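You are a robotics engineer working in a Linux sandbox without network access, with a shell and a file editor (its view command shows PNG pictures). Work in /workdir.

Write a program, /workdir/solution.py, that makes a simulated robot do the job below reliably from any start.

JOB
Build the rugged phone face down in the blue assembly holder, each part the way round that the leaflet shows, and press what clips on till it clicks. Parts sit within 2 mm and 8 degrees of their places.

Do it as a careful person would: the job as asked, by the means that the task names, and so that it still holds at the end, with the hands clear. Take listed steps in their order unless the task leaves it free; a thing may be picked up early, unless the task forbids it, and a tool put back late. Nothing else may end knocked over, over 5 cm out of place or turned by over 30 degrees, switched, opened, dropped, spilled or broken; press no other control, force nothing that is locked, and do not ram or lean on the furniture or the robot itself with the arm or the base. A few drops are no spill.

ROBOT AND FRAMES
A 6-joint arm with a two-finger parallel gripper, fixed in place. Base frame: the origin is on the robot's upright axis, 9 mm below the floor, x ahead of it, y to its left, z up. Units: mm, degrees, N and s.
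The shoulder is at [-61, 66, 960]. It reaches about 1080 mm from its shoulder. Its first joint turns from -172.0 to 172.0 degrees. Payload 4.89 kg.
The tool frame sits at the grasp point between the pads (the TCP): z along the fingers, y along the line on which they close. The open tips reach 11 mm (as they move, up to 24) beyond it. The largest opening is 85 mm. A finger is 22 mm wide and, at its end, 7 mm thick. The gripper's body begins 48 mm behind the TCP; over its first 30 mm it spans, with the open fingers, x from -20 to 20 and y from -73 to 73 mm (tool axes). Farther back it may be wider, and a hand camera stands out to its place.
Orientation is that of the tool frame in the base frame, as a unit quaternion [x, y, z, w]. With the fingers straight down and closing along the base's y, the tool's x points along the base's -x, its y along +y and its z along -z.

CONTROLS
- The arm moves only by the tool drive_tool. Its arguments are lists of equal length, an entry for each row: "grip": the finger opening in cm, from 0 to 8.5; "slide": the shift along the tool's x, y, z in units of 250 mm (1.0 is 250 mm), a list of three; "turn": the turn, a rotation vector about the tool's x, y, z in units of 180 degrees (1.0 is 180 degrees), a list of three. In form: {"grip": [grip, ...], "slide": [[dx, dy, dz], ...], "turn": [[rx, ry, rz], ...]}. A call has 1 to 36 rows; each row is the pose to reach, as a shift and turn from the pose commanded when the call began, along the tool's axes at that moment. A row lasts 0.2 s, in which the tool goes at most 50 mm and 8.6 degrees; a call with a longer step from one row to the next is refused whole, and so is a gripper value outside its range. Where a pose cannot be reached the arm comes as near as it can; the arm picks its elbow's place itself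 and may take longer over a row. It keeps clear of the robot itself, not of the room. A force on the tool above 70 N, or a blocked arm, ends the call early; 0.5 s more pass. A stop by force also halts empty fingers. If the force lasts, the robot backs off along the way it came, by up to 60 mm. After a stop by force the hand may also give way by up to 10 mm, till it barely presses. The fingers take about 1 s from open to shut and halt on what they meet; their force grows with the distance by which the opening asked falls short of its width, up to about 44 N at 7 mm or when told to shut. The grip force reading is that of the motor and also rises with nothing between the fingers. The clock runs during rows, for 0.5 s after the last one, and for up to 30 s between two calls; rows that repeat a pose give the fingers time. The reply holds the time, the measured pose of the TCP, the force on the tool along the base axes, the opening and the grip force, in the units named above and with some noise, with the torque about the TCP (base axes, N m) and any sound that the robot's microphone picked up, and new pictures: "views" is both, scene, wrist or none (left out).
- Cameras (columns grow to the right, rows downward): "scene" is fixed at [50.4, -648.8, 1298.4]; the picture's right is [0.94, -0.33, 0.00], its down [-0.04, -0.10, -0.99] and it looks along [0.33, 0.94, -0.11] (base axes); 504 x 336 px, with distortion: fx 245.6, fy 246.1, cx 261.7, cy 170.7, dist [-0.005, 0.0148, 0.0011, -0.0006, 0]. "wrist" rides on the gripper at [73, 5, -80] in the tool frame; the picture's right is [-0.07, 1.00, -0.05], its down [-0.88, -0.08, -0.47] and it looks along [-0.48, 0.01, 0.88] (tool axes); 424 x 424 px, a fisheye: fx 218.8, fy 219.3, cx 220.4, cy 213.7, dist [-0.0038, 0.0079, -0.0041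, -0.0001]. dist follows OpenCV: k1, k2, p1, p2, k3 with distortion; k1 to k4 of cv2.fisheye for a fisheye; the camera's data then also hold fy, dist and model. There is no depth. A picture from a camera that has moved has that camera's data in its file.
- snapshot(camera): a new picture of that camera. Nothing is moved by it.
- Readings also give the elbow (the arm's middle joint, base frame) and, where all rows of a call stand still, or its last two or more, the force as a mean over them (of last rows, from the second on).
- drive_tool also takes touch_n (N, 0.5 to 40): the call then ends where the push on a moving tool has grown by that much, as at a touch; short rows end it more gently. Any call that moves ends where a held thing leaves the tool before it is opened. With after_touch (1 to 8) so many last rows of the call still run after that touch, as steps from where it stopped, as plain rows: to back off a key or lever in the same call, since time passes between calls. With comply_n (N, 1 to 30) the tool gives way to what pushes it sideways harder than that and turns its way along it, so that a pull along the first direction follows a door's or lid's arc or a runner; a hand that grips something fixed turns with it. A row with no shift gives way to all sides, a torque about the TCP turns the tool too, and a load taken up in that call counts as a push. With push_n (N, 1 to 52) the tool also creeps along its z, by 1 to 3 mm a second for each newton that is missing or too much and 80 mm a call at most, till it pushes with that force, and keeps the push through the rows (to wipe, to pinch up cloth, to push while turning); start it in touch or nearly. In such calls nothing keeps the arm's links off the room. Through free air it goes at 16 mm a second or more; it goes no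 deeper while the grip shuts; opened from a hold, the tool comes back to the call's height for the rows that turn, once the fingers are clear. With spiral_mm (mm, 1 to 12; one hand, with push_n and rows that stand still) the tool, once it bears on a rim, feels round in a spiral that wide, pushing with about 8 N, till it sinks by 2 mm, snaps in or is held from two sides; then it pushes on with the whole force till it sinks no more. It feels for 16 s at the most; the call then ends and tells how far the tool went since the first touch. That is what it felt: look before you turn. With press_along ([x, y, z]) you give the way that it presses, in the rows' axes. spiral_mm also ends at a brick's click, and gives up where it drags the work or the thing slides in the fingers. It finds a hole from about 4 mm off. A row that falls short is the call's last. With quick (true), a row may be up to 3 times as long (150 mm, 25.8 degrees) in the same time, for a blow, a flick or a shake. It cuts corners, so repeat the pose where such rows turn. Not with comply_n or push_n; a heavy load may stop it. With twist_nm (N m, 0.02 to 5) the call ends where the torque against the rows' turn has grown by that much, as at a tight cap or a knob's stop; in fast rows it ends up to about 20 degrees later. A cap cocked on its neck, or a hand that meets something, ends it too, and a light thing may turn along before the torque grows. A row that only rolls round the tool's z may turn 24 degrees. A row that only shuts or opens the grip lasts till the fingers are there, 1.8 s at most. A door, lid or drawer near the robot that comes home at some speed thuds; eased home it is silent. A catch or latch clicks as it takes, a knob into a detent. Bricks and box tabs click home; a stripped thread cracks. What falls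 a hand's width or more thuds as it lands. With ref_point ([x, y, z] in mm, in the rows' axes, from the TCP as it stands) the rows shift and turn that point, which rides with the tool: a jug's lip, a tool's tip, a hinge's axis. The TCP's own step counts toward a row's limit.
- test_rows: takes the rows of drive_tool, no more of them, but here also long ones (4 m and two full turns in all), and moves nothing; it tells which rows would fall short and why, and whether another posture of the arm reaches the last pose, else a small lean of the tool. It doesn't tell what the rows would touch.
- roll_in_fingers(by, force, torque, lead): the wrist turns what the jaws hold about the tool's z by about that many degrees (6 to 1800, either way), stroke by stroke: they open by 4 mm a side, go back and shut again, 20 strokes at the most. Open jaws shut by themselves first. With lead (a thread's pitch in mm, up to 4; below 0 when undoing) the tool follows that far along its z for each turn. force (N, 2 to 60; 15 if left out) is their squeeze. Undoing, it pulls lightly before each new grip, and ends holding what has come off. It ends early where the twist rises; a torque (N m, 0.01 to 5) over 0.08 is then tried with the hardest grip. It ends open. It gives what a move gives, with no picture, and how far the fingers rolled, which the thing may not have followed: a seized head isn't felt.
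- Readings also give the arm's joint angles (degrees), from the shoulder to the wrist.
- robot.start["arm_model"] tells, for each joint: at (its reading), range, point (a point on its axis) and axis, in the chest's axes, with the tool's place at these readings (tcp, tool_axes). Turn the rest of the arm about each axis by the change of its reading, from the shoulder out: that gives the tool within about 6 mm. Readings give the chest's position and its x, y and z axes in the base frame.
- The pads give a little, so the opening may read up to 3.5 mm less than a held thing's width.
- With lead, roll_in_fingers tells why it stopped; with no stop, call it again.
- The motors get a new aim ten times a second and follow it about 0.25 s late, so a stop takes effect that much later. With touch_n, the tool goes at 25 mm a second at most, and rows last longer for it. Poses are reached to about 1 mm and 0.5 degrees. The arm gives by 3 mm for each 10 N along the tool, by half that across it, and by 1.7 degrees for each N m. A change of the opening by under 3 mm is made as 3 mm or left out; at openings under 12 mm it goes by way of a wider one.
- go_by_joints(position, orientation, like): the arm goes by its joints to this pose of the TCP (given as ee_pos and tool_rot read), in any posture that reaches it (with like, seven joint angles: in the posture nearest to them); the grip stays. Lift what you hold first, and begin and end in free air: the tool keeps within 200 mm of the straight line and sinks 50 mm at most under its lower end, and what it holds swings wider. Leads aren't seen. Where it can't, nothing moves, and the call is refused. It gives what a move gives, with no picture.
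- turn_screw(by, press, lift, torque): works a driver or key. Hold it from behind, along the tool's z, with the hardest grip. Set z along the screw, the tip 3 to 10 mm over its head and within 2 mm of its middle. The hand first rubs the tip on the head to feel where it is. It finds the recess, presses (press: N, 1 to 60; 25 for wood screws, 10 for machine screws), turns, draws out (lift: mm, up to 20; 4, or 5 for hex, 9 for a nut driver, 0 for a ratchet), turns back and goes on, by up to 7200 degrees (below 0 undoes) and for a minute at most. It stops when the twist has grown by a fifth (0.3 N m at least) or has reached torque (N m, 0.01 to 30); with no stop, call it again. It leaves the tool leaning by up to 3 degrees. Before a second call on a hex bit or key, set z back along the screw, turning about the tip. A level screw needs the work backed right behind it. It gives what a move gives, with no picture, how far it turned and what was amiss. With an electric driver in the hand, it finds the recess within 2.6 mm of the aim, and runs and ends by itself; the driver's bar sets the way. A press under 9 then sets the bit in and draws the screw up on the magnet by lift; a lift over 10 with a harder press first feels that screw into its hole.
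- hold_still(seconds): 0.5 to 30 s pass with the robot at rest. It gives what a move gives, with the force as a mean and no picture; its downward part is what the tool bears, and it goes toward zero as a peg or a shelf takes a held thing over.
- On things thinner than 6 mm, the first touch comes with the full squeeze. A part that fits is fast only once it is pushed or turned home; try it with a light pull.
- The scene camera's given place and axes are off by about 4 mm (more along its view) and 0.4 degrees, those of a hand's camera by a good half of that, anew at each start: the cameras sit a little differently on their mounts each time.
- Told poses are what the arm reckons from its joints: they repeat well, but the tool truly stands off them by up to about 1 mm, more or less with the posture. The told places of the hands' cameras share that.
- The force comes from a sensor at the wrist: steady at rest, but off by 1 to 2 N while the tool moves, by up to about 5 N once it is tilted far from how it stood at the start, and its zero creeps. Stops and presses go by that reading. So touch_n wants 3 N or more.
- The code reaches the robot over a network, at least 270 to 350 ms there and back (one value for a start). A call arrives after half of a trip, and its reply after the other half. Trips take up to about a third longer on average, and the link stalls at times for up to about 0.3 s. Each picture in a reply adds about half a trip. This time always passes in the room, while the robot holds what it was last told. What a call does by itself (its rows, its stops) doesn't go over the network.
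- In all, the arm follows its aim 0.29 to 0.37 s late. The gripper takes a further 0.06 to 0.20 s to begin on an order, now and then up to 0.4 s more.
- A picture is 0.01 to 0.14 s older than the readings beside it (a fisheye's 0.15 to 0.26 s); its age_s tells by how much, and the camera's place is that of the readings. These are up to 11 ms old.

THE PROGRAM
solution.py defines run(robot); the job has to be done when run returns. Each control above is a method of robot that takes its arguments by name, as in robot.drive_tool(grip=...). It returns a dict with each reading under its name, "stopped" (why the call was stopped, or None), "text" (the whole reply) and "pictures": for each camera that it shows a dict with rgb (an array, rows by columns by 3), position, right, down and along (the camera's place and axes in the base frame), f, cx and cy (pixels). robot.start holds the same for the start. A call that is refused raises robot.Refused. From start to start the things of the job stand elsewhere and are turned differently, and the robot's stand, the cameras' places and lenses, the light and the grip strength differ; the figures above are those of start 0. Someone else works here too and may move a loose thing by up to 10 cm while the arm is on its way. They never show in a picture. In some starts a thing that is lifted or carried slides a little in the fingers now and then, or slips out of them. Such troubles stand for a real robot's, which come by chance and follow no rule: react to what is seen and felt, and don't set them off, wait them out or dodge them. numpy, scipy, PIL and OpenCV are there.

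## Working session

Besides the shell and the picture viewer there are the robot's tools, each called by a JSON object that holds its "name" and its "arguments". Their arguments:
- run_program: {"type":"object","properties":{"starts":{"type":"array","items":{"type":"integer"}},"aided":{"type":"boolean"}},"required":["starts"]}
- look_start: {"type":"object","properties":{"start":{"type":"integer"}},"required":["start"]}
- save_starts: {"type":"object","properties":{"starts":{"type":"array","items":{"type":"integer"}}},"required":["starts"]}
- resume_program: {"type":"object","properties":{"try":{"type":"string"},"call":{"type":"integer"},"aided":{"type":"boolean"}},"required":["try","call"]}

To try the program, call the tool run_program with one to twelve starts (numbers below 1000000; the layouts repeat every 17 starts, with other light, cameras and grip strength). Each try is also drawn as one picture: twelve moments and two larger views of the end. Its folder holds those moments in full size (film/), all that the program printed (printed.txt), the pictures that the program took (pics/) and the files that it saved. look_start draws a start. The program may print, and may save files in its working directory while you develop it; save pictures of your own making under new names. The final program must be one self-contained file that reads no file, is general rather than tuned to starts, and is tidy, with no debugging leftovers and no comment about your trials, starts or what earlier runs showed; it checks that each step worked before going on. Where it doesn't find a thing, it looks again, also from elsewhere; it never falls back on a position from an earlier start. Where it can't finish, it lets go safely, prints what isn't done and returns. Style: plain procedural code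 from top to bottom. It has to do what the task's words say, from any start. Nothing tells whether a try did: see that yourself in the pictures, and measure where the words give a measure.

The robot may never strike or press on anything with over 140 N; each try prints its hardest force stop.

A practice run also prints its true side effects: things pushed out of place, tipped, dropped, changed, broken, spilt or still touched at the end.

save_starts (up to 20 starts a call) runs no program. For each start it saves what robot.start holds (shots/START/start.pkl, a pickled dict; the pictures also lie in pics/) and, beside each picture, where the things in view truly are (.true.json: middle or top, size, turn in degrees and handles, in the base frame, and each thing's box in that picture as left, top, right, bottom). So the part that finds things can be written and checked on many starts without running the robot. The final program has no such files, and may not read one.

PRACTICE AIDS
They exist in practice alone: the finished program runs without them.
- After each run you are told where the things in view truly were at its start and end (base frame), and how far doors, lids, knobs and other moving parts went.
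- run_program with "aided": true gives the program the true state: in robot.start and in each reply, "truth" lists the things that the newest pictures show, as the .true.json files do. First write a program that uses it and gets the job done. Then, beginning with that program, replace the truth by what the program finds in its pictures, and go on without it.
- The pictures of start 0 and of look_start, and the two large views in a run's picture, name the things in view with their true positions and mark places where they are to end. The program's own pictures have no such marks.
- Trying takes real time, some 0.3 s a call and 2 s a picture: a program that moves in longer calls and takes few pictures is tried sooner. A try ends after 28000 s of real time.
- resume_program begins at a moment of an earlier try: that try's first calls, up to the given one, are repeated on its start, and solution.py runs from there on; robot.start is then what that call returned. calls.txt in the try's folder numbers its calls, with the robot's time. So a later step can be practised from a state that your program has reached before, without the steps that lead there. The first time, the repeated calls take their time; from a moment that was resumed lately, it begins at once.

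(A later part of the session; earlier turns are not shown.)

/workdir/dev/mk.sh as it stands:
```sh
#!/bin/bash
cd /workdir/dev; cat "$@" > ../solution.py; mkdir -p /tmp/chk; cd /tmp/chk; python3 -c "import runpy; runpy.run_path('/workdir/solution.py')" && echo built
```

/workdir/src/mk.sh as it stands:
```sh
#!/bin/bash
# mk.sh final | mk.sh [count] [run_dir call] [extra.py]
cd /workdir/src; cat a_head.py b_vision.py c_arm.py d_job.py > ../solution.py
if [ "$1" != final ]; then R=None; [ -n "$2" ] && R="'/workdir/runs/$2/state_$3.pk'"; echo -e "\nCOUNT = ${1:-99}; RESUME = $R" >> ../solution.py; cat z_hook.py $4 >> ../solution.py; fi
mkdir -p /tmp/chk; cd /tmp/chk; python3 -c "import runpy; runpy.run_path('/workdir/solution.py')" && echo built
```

```bash
cd /workdir; cat src/b_vision.py
```

```text
# ---------------------------------------------------------------- state

CAMERA = dict(fix=np.eye(4), mounts=[])  # the wrist camera's told place on the hand, and its correction
ARM = {}                                 # the robot, its last readings and the pose last commanded
KIT = dict(scale=1.0)                    # the kit's size against SHAPES, and all that is known of its parts

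# ---------------------------------------------------------------- geometry


def pose(p=(0, 0, 0), yaw=0.0, R=None):
    T = np.eye(4)
    T[:3, 3] = p
    T[:3, :3] = Rot.from_euler('z', yaw, degrees=True).as_matrix() if R is None else R
    return T


def twist(d):
    return pose(d[:3], R=Rot.from_rotvec(d[3:6]).as_matrix())


def inv(T):
    return np.linalg.inv(T)


def apply(T, points):
    return np.asarray(points, float) @ T[:3, :3].T + T[:3, 3]


def shifted(T, d):
    return pose(d) @ T


def raised(T, h):
    return shifted(T, (0, 0, h))


def at_height(T, z):
    return raised(T, z - T[2, 3])


def yaw_of(T):
    return np.degrees(np.arctan2(T[1, 0] - T[0, 1], T[0, 0] + T[1, 1]))


def apart(A, B):
    return np.linalg.norm((A - B)[:2, 3])


def sized(*lengths):
    return KIT['scale'] * np.array(lengths, float).squeeze()


def height(name):
    return sized(max(block[7] for block in SHAPES[name]))


def tip_reach(gap):
    """How far the fingertips reach beyond the TCP at this opening."""
    return np.interp(gap, (0, 10, 20, 30, 40, 50, 60, 70, 78, 85),
                     (24.1, 24.4, 24.35, 23.8, 22.8, 21.2, 19.1, 16.4, 13.7, 11.0))

# ---------------------------------------------------------------- the wrist camera


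def make_view(picture, gap):
    axes = np.stack([picture['right'], picture['down'], picture['along']], 1)
    return dict(told=pose(picture['position'], R=Rot.from_matrix(axes).as_matrix()), gap=gap,
                rgb=picture['rgb'].astype(np.float32) / np.float32(CAMERA.get('cast', 1)), k=picture['dist'],
                f=np.array([picture['f'], picture['fy']]), c=np.array([picture['cx'], picture['cy']]))


def eye(view):
    return view['told'] @ CAMERA['fix']


def hand(view):
    return view['told'] @ inv(CAMERA['mount'])


def bend(view, angle):
    return np.polyval([*view['k'][::-1], 1], angle * angle)


def pixels(view, points):
    """Where points given in the camera's axes lie in the picture."""
    r = np.hypot(points[..., 0], points[..., 1]) + 1e-9
    angle = np.arctan2(r, points[..., 2])
    return view['c'] + view['f'] * points[..., :2] * (angle * bend(view, angle) / r)[..., None]


def rays(view, uv):
    q = (uv - view['c']) / view['f']
    angle = r = np.linalg.norm(q, axis=-1) + 1e-9
    for _ in range(4):
        angle = r / bend(view, angle)
    return np.concatenate([q * (np.sin(angle) / r)[..., None], np.cos(angle)[..., None]], -1)


def clear_pixels(view):
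    """The pixels that show neither the gripper nor the lens's rim."""
    if 'clear' not in view:
        n = len(view['rgb'])
        view['clear'] = cv2.circle(np.zeros((n, n), np.uint8), (n // 2, n // 2), int(0.51 * n), 1, -1)
        to_eye = inv(CAMERA['mount'] @ CAMERA['fix'])
        g, tip = view['gap'] / 2, tip_reach(view['gap'])
        boxes = ((12, g - 0.4, g + 9, tip - 38, tip + 0.8), (15, g + 5, g + 20, tip - 60, tip - 20),
                 (21, g - 5, g + 42, tip - 62, tip - 37), (22, 0, 80, -70, -30))
        for side in BOTH:
            for x, y0, y1, z0, z1 in boxes:
                corners = [(a, side * b, c) for a in (-x, x) for b in np.linspace(y0, y1, 4) for c in np.linspace(z0, z1, 4)]
                uv = np.round(16 * pixels(view, apply(to_eye, corners))).astype(np.int32)
                cv2.fillConvexPoly(view['clear'], cv2.convexHull(uv), 0, shift=4)
    return view['clear']

# ---------------------------------------------------------------- drawing shapes


def blur(image, sigma):
    return cv2.GaussianBlur(image, (0, 0), sigma).reshape(image.shape)


@lru_cache(maxsize=None)
def outline(x, y, w, h, r, slant=0.0):
    r = max(0.01, min(r, w / 2, h / 2))
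    corners = []
    for k, (sx, sy) in enumerate(((1, 1), (-1, 1), (-1, -1), (1, -1))):
        a = (k + np.linspace(0, 1, 7 if r > 1.2 else 3)) * np.pi / 2
        corners += list(np.stack([sx * (w / 2 - r) + r * np.cos(a), sy * (h / 2 - r) + r * np.sin(a)], 1))
    xy = np.concatenate([np.linspace(a, b, int(np.ceil(np.linalg.norm(b - a) / 6 - 1e-6)), endpoint=False)
                         for a, b in zip(corners, corners[1:] + corners[:1])])
    xy[:, 0] += slant * xy[:, 1]
    return xy + (x, y)


def lifted(xy, z):
    return np.column_stack([xy, np.full(len(xy), z)])


def edge_points(shape):
    return KIT['scale'] * np.concatenate([lifted(outline(*b[1:6], *b[8:]), z) for b in shape for z in b[6:8]])


def paint(canvas, project, shape, camera, faces, owner):
    """Fills each face of the shape with its number in faces, as seen from the point camera."""
    def corners(xy, z):
        return np.round(16 * np.clip(project(KIT['scale'] * lifted(xy, z)), -2e4, 2e4)).astype(np.int32)

    def fill(polygons, colour, face):
        if len(polygons):
            cv2.fillPoly(canvas, polygons, faces.setdefault((owner, colour, face), len(faces)), shift=4)

    camera = np.divide(camera, KIT['scale'])
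    for colour, x, y, w, h, r, z0, z1, *slant in shape:
        xy = outline(x, y, w, h, r, *slant)
        if z1 < z0:
            r = min(r, w / 2, h / 2)
            floor = xy + (camera[:2] - xy) * (z0 - z1) / (camera[2] - z1) - (x, y)
            core = np.clip(floor, (r - w / 2, r - h / 2), (w / 2 - r, h / 2 - r))
            floor = core + (floor - core) * np.minimum(1, r / (np.linalg.norm(floor - core, axis=1)[:, None] + 1e-9))
            fill([corners(xy, z0)], colour, 'pocket')
            fill([corners(floor + (x, y), z0)], colour, 'top')
            continue
        top = corners(xy, z1)
        if z1 > z0:
            foot, edge = corners(xy, z0), np.roll(xy, -1, 0) - xy
            facing = edge[:, 1] * (camera[0] - xy[:, 0]) > edge[:, 0] * (camera[1] - xy[:, 1])
            crosswise = abs(edge[:, 0]) > abs(edge[:, 1])
            walls = np.stack([top, np.roll(top, -1, 0), np.roll(foot, -1, 0), foot], 1)
            fill(walls[facing & crosswise], colour, 'end')
            fill(walls[facing & ~crosswise], colour, 'side')
        fill([top], colour, 'top')


def draw(things, size, softness):
    """The share of each pixel that each face covers, the faces, and their usual colours."""
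    w, h = size
    fine = 8 if w * h < 9000 else 4
    canvas = np.zeros((h * fine, w * fine), np.uint8)
    faces = {(None, 'back', 'top'): 0}
    for owner, (shape, project, camera) in enumerate(things):
        paint(canvas, lambda points: (project(points) + 0.5) * fine - 0.5, shape, camera, faces, owner)
    cell = (np.arange(h * fine) // fine * w)[:, None] + np.arange(w * fine) // fine
    shares = np.bincount((cell * len(faces) + canvas).ravel(), minlength=w * h * len(faces)) / fine ** 2
    usual = np.float32([np.multiply(COLOURS[colour], SHADES[face]) for _, colour, face in faces])
    return blur(np.float32(shares).reshape(h, w, -1), softness), list(faces), usual

# ---------------------------------------------------------------- finding a shape in a picture

HUES = np.float32([[0.58, 0.71, 0.41], [0.58, -0.71, 0.41], [0.58, 0, -0.82]])  # to brightness, redness, yellowness
GRAIN = np.float32([40, 5, 5])  # the variance in each of these that means nothing
UNSEEN = -1.0
SMALL = 16  # how far a small part reaches from its middle, at most


def plan_view(view, around, n, cell, softness):
    """The level of the pose around as a map of n cells each way: its colours, what is in sight, and its points."""
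    x, y = np.meshgrid(*[np.arange(-n, n + 1) * cell] * 2)
    points = np.dstack([x, y, 0 * x]) + around[:3, 3]
    uv = np.float32(pixels(view, apply(inv(eye(view)), points)))
    seen = np.float32(cv2.remap(clear_pixels(view), uv, None, cv2.INTER_NEAREST))
    return cv2.remap(blur(view['rgb'], softness), uv, None, cv2.INTER_LINEAR) * seen[..., None], seen, points


def spot_holder(view, around):
    """The pose of a blue rectangle of about the holder's size at the level of the pose around, or None."""
    image, _, points = plan_view(view, around, 150, 2, 1)
    for blueness in (1.6, 1.3, 2.0):
        blue = np.uint8(image[..., 2] > blueness * image[..., 0] + 5)
        for patch in cv2.findContours(blue, cv2.RETR_EXTERNAL, cv2.CHAIN_APPROX_NONE)[0]:
            (u, v), (w, h), angle = cv2.minAreaRect(patch)
            share = 2 * np.sort((w, h)) / SHAPES['holder'][0][3:5]
            if 0.7 < share.min() and share.max() < 1.3 and cv2.contourArea(patch) > 0.7 * w * h:
                return pose(points[0, 0] + (2 * u, 2 * v, 0), angle + 90 * (w > h))
    return None


@lru_cache(maxsize=None)
def extent(name):
    return max(np.linalg.norm(outline(*b[1:6]), axis=1).max() for b in SHAPES[name])


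def edge_directions(image):
    """The direction of the edge at each pixel, as a vector at twice its angle; sharp edges all count alike."""
    slope = cv2.Sobel(image, -1, 1, 0, scale=1 / 8) + 1j * cv2.Sobel(image, -1, 0, 1, scale=1 / 8)
    field = (slope * slope).sum(-1)
    field /= abs(field) + 2 * GRAIN[0]
    return np.dstack([field.real, field.imag])


def likeness(image, edges, seen, name, yaw, cell, softness):
    """How well the part, seen from above, would explain the map at each place (1 at best).

    Small parts are judged by brightness and hue; large ones, which mirror the lamps, by edges and hue.
    """
    half, turn = int(extent(name) / cell) + 6, pose(yaw=yaw)
    things = [(SHAPES[name], lambda p: apply(turn, p)[:, :2] / cell + half, (0, 0, 1e5))]
    shares, _, usual = draw(things, (2 * half + 1,) * 2, softness)
    region = cv2.dilate(np.float32(shares.max(-1) < 0.8), cv2.getStructuringElement(cv2.MORPH_ELLIPSE, (9, 9)))
    area, norm = region.sum(), np.linalg.norm(shares[..., 0] * region)
    back, front = shares[..., 0] * region / norm, shares[..., 1:] @ usual[1:] @ HUES * region[..., None]

    def total(a, kernel):
        return cv2.filter2D(a, -1, kernel, borderType=cv2.BORDER_CONSTANT)

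    def unexplained(channels):
        """The share of the pattern that is left with the best background and the best strength of the part."""
        match, weight, misfit, spread, least = 0, 1, 0, 0, 0.6
        for c in channels:
            shown, shared = image[..., c], (front[..., c] * back).sum()
            power, ground = total(shown * shown, region) + area * GRAIN[c], total(shown, back)
            match += total(shown, front[..., c] - back * shared)
            weight += ((front[..., c] - back * shared) ** 2).sum()
            misfit += power - ground ** 2
            spread += power - total(shown, region) ** 2 / area
            if c == 0:
                least *= np.maximum(1, (ground - shared) / norm / (COLOURS['back'] @ HUES)[0])
        gain = np.clip(match / weight, least, 1.8)
        return (misfit - gain * (2 * match - gain * weight)) / spread

    if extent(name) < SMALL:
        left, needed = unexplained([0]) * unexplained([1, 2]), 0.98
    else:
        drawn = edge_directions(shares @ usual)
        match = sum(total(edges[..., c], drawn[..., c]) for c in (0, 1))
        strength = np.sqrt((total((edges * edges).sum(-1), region) + 0.02 * area) * (drawn * drawn).sum())
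        left, needed = (1 - match / strength) * np.maximum(0.9, unexplained([1, 2])), 0.75
    return np.where(total(seen, region) > needed * area, np.maximum(1 - left, -0.9), UNSEEN)


def spot(view, name, places, radius, count=1):
    """For each place, the likeliest poses of the part lying level within the radius, as (likeness, pose)."""
    grain = (eye(view)[2, 3] - places[0][2, 3]) / view['f'][0]
    cell, top, symmetry = max(grain, min(2.5, extent(name) / 20)), height(name), SYMMETRY.get(name, 1)
    yaws = np.linspace(0, 360 / symmetry, int(np.ceil(2.6 * extent(name) / cell / symmetry)), endpoint=False)
    rim = int(extent(name) / cell) + 6
    maps = [plan_view(view, raised(P, top), int(radius / cell) + rim, cell, 0.8 * cell / grain) for P in places]
    image, seen, _ = map(np.concatenate, zip(*maps))
    edges = edge_directions(image) * cv2.erode(seen, np.ones((3, 3)))[..., None]
    image, softness = image @ HUES, np.hypot(0.8, 0.7 * grain / cell)
    scores = np.array([likeness(image, edges, seen, name, yaw, cell, softness) for yaw in yaws])
    found = []
    for (_, _, points), score in zip(maps, np.split(scores, len(maps), 1)):
        score, points = score[:, rim:-rim, rim:-rim], points[rim:-rim, rim:-rim] - (0, 0, top)
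        best = score.max(0)
        peaks = np.argwhere(best == cv2.dilate(best, np.ones((rim, rim))))
        peaks = peaks[np.argsort(-best[tuple(peaks.T)])[:count]]
        found += [(best[i, j], pose(points[i, j], yaws[score[:, i, j].argmax()])) for i, j in peaks]
    return found

# ---------------------------------------------------------------- fitting a shape to pictures

SLIDE, SINK, TURN, SCALE, MOUNT = (0, 1), (2,), (5,), (6,), (7, 8, 9, 10, 11, 12)


def window(view, shape, T):
    """The corner of a box round the thing in the picture, and which of the box's pixels count."""
    uv = pixels(view, apply(inv(eye(view)) @ T, edge_points(shape)))
    low, high = np.clip([np.floor(uv.min(0)) - 7, np.ceil(uv.max(0)) + 8], 0, len(view['rgb'])).astype(int)
    if (high - low).min() < 8:
        return low, np.zeros((1, 1))
    mask = np.zeros((high - low)[::-1], np.uint8)
    cv2.fillConvexPoly(mask, cv2.convexHull(np.round(uv - low).astype(np.int32)), 1)
    mask = cv2.dilate(mask, cv2.getStructuringElement(cv2.MORPH_ELLIPSE, (9, 9)))
    return low, np.float32(mask * clear_pixels(view)[low[1]:high[1], low[0]:high[0]])


def detail(image, mask):
    """The edges within the mask, without the slow changes that light and shadow bring."""
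    m = mask[..., None]
    return (blur(image * m, 0.6) / (blur(m, 0.6) + 1e-6) - blur(image * m, 3.0) / (blur(m, 3.0) + 1e-6))[mask > 0]


def tint(shares, usual, image, mask):
    """Colours the drawn faces like the image: gives the colours and each pixel's contrast, misfit and weight."""
    on = mask > 0
    drawn, shown = detail(shares, mask), detail(image, mask)
    usual = usual * image[on].mean(0) / (shares[on] @ usual).mean(0)
    weight, contrast = np.ones((2, len(shown), 1), np.float32)
    sums = np.zeros(mask.shape + (2,), np.float32)
    for _ in range(3):
        A = drawn * contrast
        colours = usual + np.linalg.solve((A * weight).T @ A + 0.05 * np.eye(len(usual)), (A * weight).T @ (shown - A @ usual))
        model = drawn @ colours
        sums[on] = np.stack([(model * shown).sum(1), (model * model).sum(1)], 1)
        local = blur(sums, 7)[on] + 0.15 * sums[on][:, 1].mean() + 1e-6
        contrast = np.clip(local[:, :1] / local[:, 1:], 0.4, 1.8)
        misfit = shown - contrast * model
        error = (misfit * misfit).sum(1, keepdims=True)
        noise = 6 * np.median(error) + 0.15 * (shown * shown).sum(1).mean() + 1e-6
        weight = 1 / (1 + error / noise)
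    return np.float32(colours), contrast, misfit, weight / noise, 1 - error.sum() / ((shown * shown).sum() + 1e-6)


def compare(view, things, which, softness):
    """Normal equations for one thing's shift, turn and scale and the camera's shift and turn; and the fit's quality."""
    shape, T = things[which]
    low, mask = window(view, shape, T)
    if mask.sum() < 40:
        return np.zeros((13, 13)), np.zeros(13), 0.0
    (h, w), on, to_eye = mask.shape, mask > 0, inv(eye(view))
    image = (blur(view['rgb'], softness) if softness else view['rgb'])[low[1]:low[1] + h, low[0]:low[0] + w]
    shares, faces, usual = draw([(s, lambda p, C=to_eye @ U: pixels(view, apply(C, p)) - low, inv(to_eye @ U)[:3, 3])
                                 for s, U in things], (w, h), np.hypot(softness, 0.7))
    colours, contrast, misfit, weight, quality = tint(shares, usual, image, mask)
    own = shares[on] @ np.float32([owner == which for owner, _, _ in faces]) > 0.01
    to_thing = inv(to_eye @ T)
    sight = rays(view, np.stack(np.meshgrid(np.arange(w), np.arange(h)), -1) + low)
    drop = sized(max(block[7] for block in shape)) - 1 - to_thing[2, 3]
    points = sight * np.clip(drop / np.minimum(sight @ to_thing[2, :3], -1e-3), 20, 900)[..., None]
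    uv = pixels(view, points)
    flow = np.stack([(pixels(view, points + 0.01 * e) - uv) / 0.01 for e in np.eye(3)], -1)
    down, right = np.gradient(shares @ colours, axis=(0, 1))
    change = -(right[..., None] * flow[..., None, 0, :] + down[..., None] * flow[..., None, 1, :])
    change = detail(np.float32(change).reshape(h, w, 9), mask).reshape(-1, 3, 3) * contrast[..., None]
    P = points[on][:, None]
    Q, moved = apply(to_thing, P), change @ to_thing[:3, :3].T
    J = np.concatenate([moved, np.cross(Q, moved), (moved * Q).sum(-1, keepdims=True), -change, -np.cross(P, change)], -1)
    weighted = (J * (weight * own[:, None])[..., None]).reshape(-1, 13).T
    return weighted @ J.reshape(-1, 13), weighted @ misfit.ravel(), quality


def fit(views, shape, T, free, under=(), over=(), softnesses=(1.5, 0)):
    """Moves the shape, between the things under and over it, until it matches the views."""
    free = list(free)
    for softness in softnesses:
        for _ in range(12):
            things = [*under, (shape, T), *over]
            H, g, quality = map(sum, zip(*[compare(view, things, len(under), softness) for view in views]))
            step = np.zeros(13)
            step[free] = np.linalg.solve(H[np.ix_(free, free)] + 1e-3 * np.eye(len(free)), g[free])
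            size = abs(step * (1, 1, 1, 20, 20, 20, 50, 1, 1, 1, 100, 100, 100)).max()
            step /= max(1, size / 5)
            T = T @ twist(step[:6])
            KIT['scale'] *= 1 + step[6]
            CAMERA['fix'] = CAMERA['fix'] @ twist(step[7:])
            if size < 0.02 + 0.04 * softness:
                break
    return T, quality / len(views)
```

```bash
cd /workdir; cat src/c_arm.py; cat src/z_hook.py
```

```text
# ---------------------------------------------------------------- the arm

DOWN = pose(R=np.diag([1.0, -1.0, -1.0]))


def note(reply):
    ARM['at'] = pose(reply['ee_pos'], R=Rot.from_quat(reply['tool_rot']).as_matrix())
    ARM['gap'] = reply['finger_gap']
    ARM['clicked'] = ARM.get('clicked') or any(sound in str(reply.get('heard')) for sound in ('snap', 'click'))
    return reply


def begin(robot):
    note(robot.start)
    ARM.update(robot=robot, aim=ARM['at'], grip=min(85.0, ARM['gap']), chest=np.array(robot.start['chest position']))


def posture(T):
    """How far the arm stretches for this pose of the tool, and the angle of its last joint."""
    wrist = T[:3, 3] - 242 * T[:3, 2] - ARM['chest'] - (60, 0, 0)
    swing = np.arctan2(wrist[1], wrist[0]) - np.arcsin(min(1, 134 / np.hypot(*wrist[:2])))
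    across = np.array([-np.sin(swing), np.cos(swing), 0])
    link = np.cross(T[:3, 2], across)
    link /= np.linalg.norm(link)
    return np.linalg.norm(wrist - 134 * across - 100 * link), np.degrees(np.arctan2(T[:3, 1] @ link, T[:3, 1] @ across))


def reachable(*poses):
    return all(stretch < 806 and abs(roll) < 171 for stretch, roll in map(posture, poses))


def within_reach(T):
    while posture(T)[0] > 800:
        T = shifted(T, -0.01 * T[:3, 3] * (1, 1, 0))
    return T


def fingers_at(point, side, gap, lean=0):
    """The tool's pose with the fingers' lowest edge at the point; a lean above 0 lifts the camera."""
    a = np.radians(lean)
    tips = pose((-7 * np.clip(lean / 20, -1, 1), 0, tip_reach(gap)))
    return pose(point, side) @ pose((0, 0, (11 - abs(tips[0, 3])) * abs(np.sin(a)))) @ DOWN @ twist([0, 0, 0, 0, a, 0]) @ inv(tips)


def line(A, B, stride):
    """Rows from A to B, turning the way that keeps the last joint within its range."""
    turn = Rot.from_matrix(A[:3, :3].T @ B[:3, :3])
    roll = 2 * np.arctan2(*turn.as_quat()[2:])
    lean = (turn * Rot.from_rotvec([0, 0, -roll])).as_rotvec()
    roll += 2 * np.pi * np.round((np.radians(posture(B)[1] - posture(A)[1]) - roll) / (2 * np.pi))
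    way = (B - A)[:3, 3]
    n = int(np.ceil(max(np.linalg.norm(way) / stride, np.degrees(np.hypot(roll, np.linalg.norm(lean))) / 8.2, 0.5)))
    return [pose(A[:3, 3] + f * way, R=A[:3, :3] @ (Rot.from_rotvec(f * lean) * Rot.from_rotvec([0, 0, f * roll])).as_matrix())
            for f in np.arange(1, n + 1) / n]


def drive(rows, **options):
    """Runs the rows and keeps track of the commanded pose. Tells whether they ran to their end."""
    for k in range(0, len(rows), 36):
        A, B = ARM['aim'], rows[k:k + 36][-1]
        steps = [inv(A) @ T for T in rows[k:k + 36]]
        reply = note(ARM['robot'].drive_tool(
            grip=[ARM['grip'] / 10] * len(steps), slide=[(D[:3, 3] / 250).tolist() for D in steps],
            turn=[(Rot.from_matrix(D[:3, :3]).as_rotvec() / np.pi).tolist() for D in steps], **options))
        off, askew = (ARM['at'] - B)[:3, 3], Rot.from_matrix(ARM['at'][:3, :3] @ B[:3, :3].T).as_rotvec()
        if 'measured one' in reply['text']:
            ARM['aim'] = ARM['at']
        elif options:
            way = A[:3, 2] if 'push_n' in options else (B - A)[:3, 3]
            ARM['aim'] = shifted(B, way * (way @ off) / (way @ way + 1e-9))
        else:
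            trust = 0.2 * (max(np.linalg.norm(D[:3, 3]) for D in steps) > 2.5)
            ARM['aim'] = pose(B[:3, 3] + off * np.where(abs(off) > 1, trust > 0, trust),
                              R=Rot.from_rotvec(askew * np.where(abs(askew) > 0.011, trust > 0, trust / 2)).as_matrix() @ B[:3, :3])
        if reply['stopped']:
            return False
    return True


def go(*poses, grip=None, stride=45, rest=0, **options):
    """Moves through the poses by at most stride mm a row, then stays for so many rows."""
    if grip is not None:
        ARM['grip'] = float(np.clip(grip, 0, 85))
    path = [ARM['aim'], *poses]
    return drive([row for A, B in zip(path, poses) for row in line(A, B, stride)] + path[-1:] * rest, **options)


def travel(T, clearance=32, **options):
    """Goes to the pose with the fingertips at least so high over the holder's plate on the way."""
    z = KIT['holder'][2, 3] + tip_reach(0) + clearance
    over = [at_height(U, z) for U in (ARM['aim'], T) if U[2, 3] < z - 1]
    return go(*[U for U in over for _ in range(2)], T, **options)


def settle(T, tolerance):
    """The arm stops up to half a millimetre off, differently each time: comes in anew until it stands well."""
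    for k in range(10):
        if (abs(T - ARM['at'])[:3, 3] <= np.multiply(tolerance, 1 + k / 8)).all():
            break
        swerve = 1.8 * (tolerance[0] < 0.5)
        if not go(shifted(T, (swerve * np.cos(2.4 * k), swerve * np.sin(2.4 * k), 4)), T, stride=3):
            break


def look():
    view = make_view(ARM['robot'].snapshot(camera='wrist')['pictures']['wrist'], ARM['gap'])
    if len(CAMERA['mounts']) < 12:
        CAMERA['mounts'].append(inv(ARM['at']) @ view['told'])
        mounts = np.array(CAMERA['mounts'])
        CAMERA['mount'] = pose(mounts[:, :3, 3].mean(0), R=Rot.from_matrix(mounts[:, :3, :3]).mean().as_matrix())
    return view


def look_down(point):
    """A picture from a camera at the point, or as near to it as the arm reaches."""
    T = within_reach(pose(np.add(point, (0, -73, -80)), 90) @ DOWN)
    go(at_height(ARM['aim'], max(ARM['aim'][2, 3], T[2, 3] - 30)), T, grip=85, rest=1)
    return look()


def touch(T, above=4, below=6):
    """Lowers the shut fingers lightly onto what lies near the pose; gives how far above the pose they stop."""
    go(raised(T, above), stride=8)
    go(raised(T, -below), stride=1, touch_n=3)
    return (ARM['at'] - T)[2, 3]

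# ==== DEV HOOK
import pickle as _pk, sys as _sys, time as _time, os as _os
cv2.setNumThreads(1)
np.set_printoptions(precision=2, suppress=True, linewidth=200)
DBG = dict(calls=0, log=open('log.txt', 'w'), t0=_time.time())
def log(*a): print('#', *a, file=DBG['log'], flush=True)
def _stack(k=2):
    fr = _sys._getframe(k); st = []
    while fr and fr.f_code.co_name not in ('run', 'build', 'install', '<module>'): st.append(fr.f_code.co_name); fr = fr.f_back
    return '/'.join([x for x in st[::-1] if x not in ('drive', 'go', 'look', '_w', '<listcomp>', 'find')])
class Spy:
    def __init__(s, r): s.r = r; s.start = r.start; s.Refused = r.Refused
    def __getattr__(s, n):
        def f(**kw):
            r = getattr(s.r, n)(**kw); DBG['calls'] += 1; st = _stack()
            if n == 'snapshot':
                _pk.dump(dict(r['pictures'][kw['camera']], truth=r.get('truth'), gap=ARM['gap'], at=ARM['at'], CAMERA=CAMERA, KIT=_kit(False), where=st), open('p%04d.pkl' % DBG['calls'], 'wb'))
                print(DBG['calls'], st, 'PIC', file=DBG['log'], flush=True)
            elif 'ee_pos' in r:
                extra = [l for l in r['text'].split('\n') if l.split(':')[0] not in ('time_s','ee_pos','tool_rot','wrist_force','mean force','moment','finger_gap','grasp_force','joint angles','elbow','chest position','chest axes','stops so far') and not l.startswith('joints allow')]
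                extra = ' | '.join(extra).replace("the force on the tool changed by as much as was asked; the commanded pose now lies on the row's line, as far along as the tool got", 'TOUCH')
                print(DBG['calls'], st, r['time_s'], {k: v for k, v in kw.items() if k not in ('grip', 'slide', 'turn')} or '', r['ee_pos'], 'F', r.get('mean force') or r['wrist_force'], 'gap %.1f' % (10 * kw.get('grip', [0])[-1]), r['finger_gap'], r['grasp_force'], extra, file=DBG['log'], flush=True)
            return r
        return f
def _kit(full): return dict(KIT, built=len(KIT.get('built', [])), surveys={k: v for k, v in KIT['surveys'].items() if k in BOARD_SIDES.values() and False} if full else {})
def _b(T): return '(%.1f %.1f %.1f y%.1f)' % (*T[:3, 3], yaw_of(T))
def _d(T): return '(%.2f %.2f %.2f y%.1f)' % (*T[:3, 3], yaw_of(T))
def _wrap(name, say):
    f = globals()[name]
    def _w(*a, **k):
        r = f(*a, **k); t = say(r, *a, **k)
        if t: log(t)
        return r
    globals()[name] = _w
_wrap('fit', lambda r, v, s, T, free, *a, **k: 'fit%d%s q%.2f' % (len(v), _d(inv(T) @ r[0]), r[1]))
_wrap('spot', lambda r, v, n, p, radius, *a: radius == 12 and 'spot %.2f' % r[0][0])
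_wrap('candidates', lambda r, n, v: '@%d cands %s' % (DBG['calls'], ' '.join(_b(c[0]) for c in r)))
_wrap('inspect', lambda r, *a: '@%d ' % DBG['calls'] + ('REJECT' if r is None else 'plan %s %s' % (_b(r[0]), r[1:])))
_wrap('touch', lambda r, *a: 'touch %.2f' % r)
_wrap('rub', lambda r, x: 'RUB %.1f' % x)
_wrap('pick', lambda r, *a: 'PICKFAIL' if r is None else 'picked gap %.1f' % ARM['gap'])
_wrap('place', lambda r, *a: '@%d ' % DBG['calls'] + ('placed' if r else 'LOST'))
_wrap('put_aside', lambda r, *a: 'aside')
_wrap('lies_flat', lambda r, *a: not r and 'NOTFLAT')
_wrap('clicks_home', lambda r, *a: 'click' if ARM['clicked'] else 'NOCLICK %s' % r)
def _save(name):
    _pk.dump((_kit(True), CAMERA, {k: ARM[k] for k in ('aim', 'grip', 'chest')}, DBG['calls']), open('state_%d.pk' % DBG['calls'], 'wb'))
    return 'STATE %s %d wall %.0f cpu %.0f' % (name, DBG['calls'], _time.time() - DBG['t0'], _time.process_time())
_wrap('record', lambda r, s: _save(s.name))
_wrap('find_holder', lambda r: 'holder %s s%.3f ' % (_b(KIT['holder']), KIT['scale']) + _save('holder') if r else 'NOHOLDER')
_run = run
def run(robot):
    if RESUME:
        K, C, A, DBG['calls'] = _pk.load(open(RESUME, 'rb')); KIT.update(K, built=STEPS[:K['built']]); CAMERA.update(C)
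        begin(Spy(robot)); ARM.update(A)
        for step in STEPS[K['built']:][:COUNT]:
            if not install(step): return print('failed', step.name)
            record(step)
    else:
        _i = install; globals()['install'] = lambda s: len(KIT['built']) < COUNT and _i(s)
        _run(Spy(robot))
```

```bash
cd /workdir; cat src/d_job.py
```

```text
# ---------------------------------------------------------------- the holder

BOARD_SIDES = {True: (220, 280, 340), False: (-150, -205, -260)}  # where to look for large and for small parts
WHOLE_BENCH = range(-290, 420, 70)
PEDESTAL = 3.5  # how far the parts on the boards lie above the holder's plate


def find_holder():
    """Finds the holder, and by it the kit's scale and the camera's true place and colour cast."""
    for x, y in ((600, 340), (600, 160), (600, 520), (600, -20), (480, 700), (480, 340), (480, -200)):
        bench = pose(ARM['chest'] + (x, y, -210))
        H = spot_holder(look_down(bench[:3, 3] + (0, 0, 340)), shifted(bench, (60, 0, 0)))
        if H is None:
            continue
        views = [look_down(H[:3, 3] + (-20, dy, 230)) for dy in (-40, 20, 80)]
        H = spot_holder(views[1], H)
        if H is None:
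            continue
        H, quality = fit(views, SHAPES['holder'], H, SLIDE + SINK + TURN + SCALE, softnesses=(4, 2))
        if quality > 0.6 and 0.8 < KIT['scale'] < 1.2:
            return measure_holder(min(H, H @ pose(yaw=180), key=lambda T: -T[0, 1]))
        KIT['scale'] = 1.0
    return False


def measure_holder(H):
    views = []
    for side, lean, place in ((180, (0, 0), (-70, 0, 55)), (180, (0, 0), (-10, 0, 55)), (270, (0, 0), (-10, 0, 55)),
                              (270, (0, 25), (-40, 0, 60)), (270, (0, 0), (-75, 35, 55)), (270, (25, 0), (-70, -20, 65)),
                              (270, (-25, 0), (-70, 20, 65)), (360, (0, 0), (-70, 0, 55)), (360, (0, 0), (-10, 0, 55))):
        T = H @ pose(yaw=side) @ pose(place) @ DOWN @ twist([0, 0, 0, *np.radians(lean), 0])
        go(within_reach(T), rest=1)
        views.append(look())
    shape = SHAPES['holder']
    H, _ = fit(views, shape, H, SLIDE + SINK + TURN + SCALE + MOUNT, softnesses=(3,))
    H = max(H, H @ pose(yaw=180), key=lambda T: sum(compare(view, [(shape, T)], 0, 1.5)[2] for view in views))
    plate = H @ fingers_at((0, 0, 0), 0, 0)
    go(raised(plate, 15), grip=0, rest=4)
    H = raised(H, touch(plate))
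    go(raised(plate, 30))
    H, quality = fit(views, shape, H, SLIDE + TURN + SCALE + MOUNT)
    blocks = [plan_view(view, H @ pose(sized(b[1], b[2], b[7])), 1, 1, 0.5) for view in views for b in shape if b[0] == 'white']
    white = np.median(np.concatenate([image[seen > 0] for image, seen, _ in blocks]), 0)
    CAMERA['cast'] = white / white.mean()
    KIT.update(holder=H, built=[], levels=[], taken=[], surveys={})
    return quality > 0.6


def seat(step):
    return KIT[step.on] @ pose(sized(*step.at))


def assembly(name):
    """The shape of a part together with what has been built onto it."""
    shape, rim = list(SHAPES[name]), max(block[7] for block in SHAPES[name])
    for step in KIT['built']:
        if step.on == name and step.name not in ('screen', 'frame', 'link'):
            x, y, z = step.at
            shape += [(b[0], b[1] + x, b[2] + y, *b[3:6], min(max(b[6] + z, rim), max(b[6:8]) + z), b[7] + z) for b in assembly(step.name)]
    return shape


def phone(focus=None):
    """What stands in the holder, as the things under the part in focus and the things over it."""
    stack = [name for name in ('holder', 'screen', 'frame') if name in KIT]
    things = [(assembly(name), KIT[name]) for name in stack]
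    link = [(SHAPES['link'], KIT['link'])] if 'link' in KIT and 'shell' not in KIT else []
    if focus in stack:
        return things[:stack.index(focus)], link
    return things, link

# ---------------------------------------------------------------- finding a part


def hold(step, side, lean=0):
    """The tool's pose on the part, in the part's axes."""
    low = sized(step.edge) - step.depth - 11 * abs(np.sin(np.radians(lean)))
    if lean:
        low = max(low, -3.8 if step.width > 40 else 0.4)
    return fingers_at((*sized(*step.hold), low), side, sized(step.width), lean)


def plan_grasp(step, P, attempt):
    """The part's pose turned to suit the arm, the grasp's side and lean, and whether that grasp can seat it."""
    symmetry = SYMMETRY.get(step.name, 1)
    plans = []
    for U in [P @ pose(yaw=yaw) for yaw in range(0, 360, max(30, 360 // symmetry))]:
        for side in (step.side, step.side + 180):
            for lean in sorted(range(-20, 51, 2), key=abs):
                G = hold(step, side, lean)
                if reachable(U @ G, raised(U @ G, 36)):
                    direct = abs(lean) <= (0 if 'spare' in KIT else 14) and reachable(raised(seat(step) @ G, 30))
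                    cost = abs(posture(U @ G)[1]) / 100 + 2 * (side != step.side) * direct + abs(lean - 4) / 4 * (lean != 0) + 20 * (not direct)
                    plans.append((cost, U, side, lean, direct))
                    break
    plans.sort(key=lambda plan: plan[0])
    plans = [plan[1:] for plan in plans if plan[0] < plans[0][0] + 10]
    return plans[attempt // 2 % len(plans)] if plans else None


def rival_likeness(view, name, places):
    """How much each place looks like another small part that is still to be built in."""
    rivals = {step.name for step in STEPS if step not in KIT['built'] and step.name != name and extent(step.name) < SMALL}
    rivals = rivals if extent(name) < SMALL else ()
    return np.max([np.zeros(len(places))] + [[score for score, _ in spot(view, rival, places, 3)] for rival in rivals], 0)


def candidates(name, views):
    """Places where two of the views agree that the part may lie, the likeliest first, each with these views."""
    level = KIT['holder'][2, 3] + sized(PEDESTAL)
    seats = [seat(step) for step in STEPS if step.on in KIT and (step in KIT['built'] or step.name == name == 'bumper')]
    places = []
    for view in views:
        for score, P in spot(view, name, [at_height(eye(view), level)], 165, 6):
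            if score > -0.3 and all(apart(P, Q) > 7 for Q in places + seats + KIT['taken']):
                places.append(P)
    if not places:
        return []
    seen = [spot(view, name, places, 6) for view in views]
    rivals = [rival_likeness(view, name, [P for _, P in spots]) for view, spots in zip(views, seen)]
    ranked = []
    for k in range(len(places)):
        a, b = np.argsort([-spots[k][0] for spots in seen])[:2]
        own = (seen[a][k][0] + seen[b][k][0]) / 2
        on_holder = (abs(inv(KIT['holder']) @ places[k])[:2, 3] < sized(56, 88)).all()
        merit = own + 2 * min(0.1, own - (rivals[a][k] + rivals[b][k]) / 2) - 0.4 * on_holder
        if merit > 0.3 and seen[b][k][0] > 0:
            ranked.append((merit, seen[a][k][1], [views[a], views[b]]))
    return [entry[1:] for entry in sorted(ranked, key=lambda entry: -entry[0])[:3]]


def look_over(T):
    """A picture from nearly straight above what the fingers would hold in the pose T."""
    camera, tips = (T @ CAMERA['mount'])[:3, 3], apply(T, (0, 0, 24))
    way = (tips - camera) * (1, 1, 0)
    way *= min(1, 45 / np.linalg.norm(way))
    poses = [shifted(raised(T, 33), share * way) for share in (1, 0.7, 0.4, 0)]
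    travel(next((U for U in poses if reachable(U)), poses[-1]), grip=85, rest=2)
    return look()


def level_of(step, P, side, lean, doubted):
    """The height of the part's underside: as felt before on its like nearby, or else felt on its top now."""
    for Q in KIT['levels'][::-1]:
        if not doubted and apart(P, Q) < (250 if step.width > 40 or step.name == 'link' else 120) and abs(P - Q)[2, 3] < 2.5:
            return Q[2, 3]
    top = P @ fingers_at((*sized(*(step.feel[0] if step.clips and step.feel else (0, 0))), height(step.name)), side, 0, lean)
    go(raised(top, 16), grip=0, rest=5)
    KIT['levels'].append(raised(P, touch(top, 8, 10)))
    go(raised(ARM['aim'], 16), stride=8)
    return KIT['levels'][-1][2, 3]


def inspect(step, P, far_views, attempt):
    """Looks closely at a place. Gives the plan for grasping the part there, or None if it isn't there."""
    name, shape = step.name, SHAPES[step.name]
    free = SLIDE if SYMMETRY.get(name) == ROUND else SLIDE + TURN
    plan = plan_grasp(step, P, attempt)
    if plan is None:
        return None
    above = look_over(plan[0] @ hold(step, *plan[1:3]))
    score, P = spot(above, name, [P], 12)[0]
    if score < max(0.15, rival_likeness(above, name, [P])[0] - 0.08):
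        return None
    P, quality = fit([above], shape, P, free)
    plan = plan_grasp(step, P, attempt)
    if quality < 0.4 or plan is None:
        return None
    P, side, lean, direct = plan
    P, _ = fit(far_views + [above], shape, P, SLIDE + SINK, softnesses=(2, 1))
    if abs(P - plan[0])[2, 3] > 22:
        return None
    P, _ = fit([above], shape, at_height(P, level_of(step, P, side, lean, attempt > 0)), free)
    go(raised(P @ hold(step, side, lean), 14), grip=sized(step.width) + 25, rest=3)
    beside = look()
    Q, quality = fit([beside], shape, P, SLIDE)
    if quality < 0.4 or apart(P, Q) > 2.5:
        return None
    return fit([above, beside], shape, P, free, softnesses=(0,))[0], side, lean, direct


def find(step, attempt, last_seen):
    """Looks where the part was last, then over its board, then over the whole bench."""
    H, board = KIT['holder'], BOARD_SIDES[extent(step.name) > 25]
    rounds = [(board, False), (board, True), (WHOLE_BENCH, True)]
    if last_seen is not None:
        y = (last_seen - H)[1, 3]
        rounds[0] = ((y - 30, y + 40), True)
    for stations, anew in rounds:
        if anew or stations not in KIT['surveys']:
            KIT['surveys'][stations] = [look_down(H[:3, 3] + (-40, y, 210)) for y in stations]
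            KIT['taken'] = [P for P in KIT['taken'] if not anew]
        for P, views in candidates(step.name, KIT['surveys'][stations]):
            plan = inspect(step, P, views, attempt)
            if plan is not None:
                return plan
    return None

# ---------------------------------------------------------------- moving a part


def holding(step):
    return abs(ARM['gap'] - sized(step.width)) < (3.5 if step.name == 'logic' else 2)


def let_go(step):
    go(grip=max(sized(step.width) + 4, ARM['gap'] + 4, 12.3), rest=3)
    go(raised(ARM['aim'], 15), stride=5)


def pick(step, P, G):
    """Takes hold of the part. Gives its pose in the tool's axes, or None."""
    width, T = sized(step.width), P @ G
    go(raised(T, 10), grip=width + 7, rest=2)
    if go(T, stride=2, touch_n=4):
        settle(T, (0.8, 0.8, 0.25))
    if (ARM['at'] - T)[2, 3] > 2.5:
        go(raised(ARM['aim'], 15))
        return None
    along = G[:3, 1]  # the fingers centre the part between them
    off = (inv(P) @ ARM['at'] - G)[:3, 3]
    go(grip=width - (3.5 if step.name == 'link' else 6), rest=3)
    if not holding(step):
        let_go(step)
        return None
    go(raised(ARM['aim'], 12), stride=6)
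    return inv(shifted(G, off - along * (along @ off)))


def carry(step, T):
    return holding(step) and travel(T, stride=20, rest=2) and holding(step)


def put_aside(step, held):
    """Lays the part on the frame's empty pedestal, turned so that the arm can take it well from there."""
    spots = [KIT['spare'] @ pose(yaw=yaw) for yaw in (0, 180)]
    spots = [P for P in spots if reachable(raised(P @ inv(held), 30))] or spots
    P = min(spots, key=lambda P: abs(posture(P @ inv(held))[1] - posture(ARM['aim'])[1]))
    if carry(step, raised(P @ inv(held), 5)):
        go(raised(P @ inv(held), -1.5), stride=1, touch_n=3)
    let_go(step)


def rub(radius):
    """Slides what is under the fingers round a small circle, pressing lightly, so that it finds its recess."""
    A = ARM['aim']
    circle = [shifted(A, (radius * np.cos(a), radius * np.sin(a), 0)) for a in np.arange(18) * np.pi / 8]
    drive([A] * 2 + circle + [A] * 3, push_n=4)


def place(step, held):
    """Brings the part over its seat, aims by a last look, and sets it in. Tells whether it got there."""
    name, hover = step.name, 8.5 if step.width > 52 or step.name == 'link' else 6.5
    if not carry(step, raised(seat(step) @ inv(held), hover)):
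        let_go(step)
        return False
    view = look()
    U = hand(view) @ held
    slid, _ = fit([view], SHAPES[name], U, SLIDE + TURN if extent(name) > 20 else SLIDE, sum(phone(), []))
    if step.width > 52 or 1.2 < apart(U, slid) < 8:
        U = slid
    under, over = phone(step.on)
    base, _ = fit([view], assembly(step.on), KIT[step.on], SLIDE + TURN, under, over + [(SHAPES[name], U)], (0,))
    if apart(base, KIT[step.on]) < 2:
        KIT[step.on] = base
    S = seat(step)
    T = pose(S[:3, 3], yaw_of(S) - yaw_of(U)) @ shifted(hand(view), -U[:3, 3])
    settle(raised(T, hover - 1), (0.18, 0.18, 1))
    ARM['clicked'] = False
    go(raised(ARM['aim'], -hover - 4), stride=0.8, touch_n=3)
    for radius in (0.8, 1.4):
        if holding(step) and not step.clips and step.edge > 3 and (ARM['at'] - T)[2, 3] > 1.2:
            rub(radius)
    go(rest=5, push_n=1.5)
    let_go(step)
    return True


def tops(step, side):
    """Poses of the shut fingers on the seated part."""
    return [seat(step) @ fingers_at((*sized(*point), height(step.name)), side, 0) for point in step.feel or [step.hold]]


def lies_flat(step, side):
    """Feels whether the part lies down in its recess, and helps it in if it rides on the rim."""
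    for T in tops(step, side):
        go(raised(T, 10), grip=0, rest=4)
        proud = touch(T)
        for radius in (1.2, 2.2):
            if 0.9 < proud < 3:
                rub(radius)
                proud = (ARM['at'] - T)[2, 3]
        go(raised(ARM['aim'], 12), stride=6)
        if not -1.5 < proud < 0.9:
            return False
    return True


def clicks_home(step, side):
    """Presses the part, harder by degrees, until it clicks."""
    T = tops(step, side)[0]
    go(raised(T, 12), grip=0, rest=4)
    proud = touch(T, 6)
    for radius in (0, 1.2, 2.2):
        if radius and -1.5 < proud < 4 and not ARM['clicked']:
            rub(radius)
        for force in (10, 18, 28, 40, 52):
            if -1.5 < proud < 4 and not ARM['clicked']:
                go(rest=10, push_n=force)
        go(rest=8, push_n=3)
        proud = (ARM['at'] - T)[2, 3]
        if ARM['clicked']:
            break
    go(raised(ARM['aim'], 15), stride=5)
    return ARM['clicked'] or abs(proud) < 0.6


def install(step):
    """Builds one part in; if it is lost or misses its seat, finds it again and starts over."""
    last_seen, failures = None, 0
    for _ in range(7):
        plan = find(step, failures, last_seen)
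        if plan is None:
            return False
        P, side, lean, direct = plan
        held = pick(step, P, hold(step, side, lean))
        if held is not None:
            KIT['taken'].append(P)
            if step.name == 'frame' and last_seen is None:
                KIT['pedestal'] = P
        if held is None:
            failures += 1
        elif not direct:
            put_aside(step, held)
        elif place(step, held) and (clicks_home if step.clips else lies_flat)(step, side):
            return True
        last_seen = ARM['at']
    return False


def record(step):
    """Notes a part as built in, and measures where it lies if others go onto it."""
    KIT[step.name] = seat(step)
    if any(later.on == step.name for later in STEPS):
        view = look_over(seat(step) @ hold(step, 0))
        KIT[step.name], _ = fit([view], SHAPES[step.name], seat(step), SLIDE + TURN, phone(step.name)[0])
    if step.name == 'frame' and 'pedestal' in KIT:
        KIT['spare'] = KIT['pedestal']
    KIT['built'].append(step)


def build():
    if not find_holder():
        return STEPS
    for k, step in enumerate(STEPS):
        if not install(step):
            return STEPS[k:]
        record(step)
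    return []


def run(robot):
    begin(robot)
    left = build()
    go(raised(ARM['aim'], 80))
    print('Not built in: ' + ', '.join(step.name for step in left) if left else 'The phone is built.')
```

```bash
cd /workdir/src; ./mk.sh; cat ../dev/sh.sh ../dev/lg.sh ../dev/new.py ../dev/sp.py
```

```text
built
#!/bin/bash
# sh.sh run_start [exclude] [only-parts-regex]
for d in /workdir/runs/$1; do echo "== ${d##*/}"
grep -E '^#|left the|force on|reach|block' $d/log.txt | grep -vE "${2:-XXXX}" | sed -E 's/^([0-9]+ [^ ]+) .*(left the tool|force on the tool[^;]*|out of reach|block[a-z]*).*/!!\1 \2/' | tr -s ' ' | tr -d "',{}" | sed 's/^# //; s/np\.//g; s/-0\.00/0/g; s/ 0\.00/ 0/g; s/\b0\././g' | cut -c1-160 | awk '{printf "%s%s", $0, (/STATE/ ? "\n" : "; ")} END {print "END"}' | grep -E "${3:-.}|END$"
done
#!/bin/bash
awk -v a=$2 -v b=$3 '{ if ($1 ~ /^[0-9]+$/) n=$1; if (n>=a && n<=b) print }' /workdir/runs/$1/log.txt | grep -Ev "${4:-XXXX}" | sed 's/stopped in row//' | tr -s ' ' | tr -d "',{}" | cut -c1-220
import sys, glob, time, os
os.environ['OMP_NUM_THREADS']=os.environ['OPENBLAS_NUM_THREADS']='1'
for _f in ('a_head','b_vision','c_arm','d_job'): exec(compile(open('/workdir/src/%s.py'%_f).read(),'/workdir/src/%s.py'%_f,'exec'))
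import vis
np.set_printoptions(precision=2, suppress=True, linewidth=200)
def pic(run,n):
    p=vis.load('/workdir/runs/%s/p%04d.pkl'%(run,n)); CAMERA.update(p['CAMERA']); KIT.clear(); KIT.update(p['KIT'],built=STEPS[:p['KIT']['built']]); ARM['chest']=np.array([0,0,960.])
    v=make_view(p,p['gap']); v['truth']=p['truth']; v['where']=p['where']; return v
def pics(run,where=''): return [int(l.split()[0]) for l in open('/workdir/runs/%s/log.txt'%run) if l.endswith('PIC\n') and where in l]
def b(T): return '(%.1f %.1f %.1f y%.1f)' % (*T[:3, 3], yaw_of(T))
import vis, sys, glob, cv2, numpy as np
# sp.py run size crop n1 n2 ... : crops about the fingertips
d='/workdir/runs/'+sys.argv[1]; size=int(sys.argv[2]); c=int(sys.argv[3]); ims=[]
for n in sys.argv[4:]:
    p=vis.load(d+'/p%04d.pkl'%int(n)); uv=vis.project(p,p['at'][:3,3]+p['at'][:3,2]*24)
    if c>=424: uv=(212,212)
    im=cv2.getRectSubPix(p['rgb'],(c,c),tuple(float(round(u))+.5 for u in uv))[::-1,::-1]
    ims.append(vis.label(255*(cv2.resize(im,(size,size),interpolation=cv2.INTER_CUBIC)/255.)**.75,n))
vis.save('a',vis.grid(ims,max(1,min(len(ims),1600//size))))
```

{"name": "run_program", "arguments": {"starts": [1], "aided": true}}

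```text
start 1: the program ran to its end; ended at 796 s after 334 calls; force stops 0; side effects: none; picture: runs/021_start1/film.png
truly, at the start (base frame, mm): touch screen module middle [614.0, 736.0, 752.0], turned -78.0 degrees; logic board middle [747.0, 765.0, 752.0], turned 86.0 degrees; rugged phone battery middle [763.0, 679.0, 753.0], turned -78.0 degrees; metal mid frame middle [631.0, 652.0, 753.0], turned -78.0 degrees; orange back shell middle [648.0, 569.0, 755.0], turned -78.0 degrees
truly, at the end (base frame, mm): touch screen module middle [732.0, 450.0, 749.0], turned -85.0 degrees; red selfie camera middle [786.0, 470.0, 757.0], turned 5.0 degrees; ear speaker middle [787.0, 454.0, 757.0], turned -85.0 degrees; coin motor middle [788.0, 439.0, 757.0], turned -167.0 degrees; green port board middle [682.0, 457.0, 757.0], turned -85.0 degrees; rugged phone battery middle [763.0, 679.0, 753.0], turned -78.0 degrees; metal mid frame middle [732.0, 450.0, 754.0], turned -85.0 degrees; blue wide camera middle [821.0, 269.0, 754.0], turned 82.0 degrees; white card reader middle [813.0, 326.0, 754.0], turned 180.0 degrees; orange link strip middle [780.0, 596.0, 753.0], turned -78.0 degrees; orange back shell middle [648.0, 569.0, 755.0], turned -78.0 degrees; black lens guard middle [728.0, 228.0, 754.0], turned -82.0 degrees; black rubber bumper middle [666.0, 302.0, 754.0], turned -83.0 degrees; black rubber bumper middle [677.0, 245.0, 754.0], turned 94.0 degrees; phone parts board middle [684.0, 663.0, 747.0], turned -78.0 degrees; module board middle [752.0, 231.0, 744.0], turned -82.0 degrees
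Not built in: port, ringer, logic, large, wide, reader, shield, battery, link, shell, guard, bumper, bumper, bumper, bumper
```

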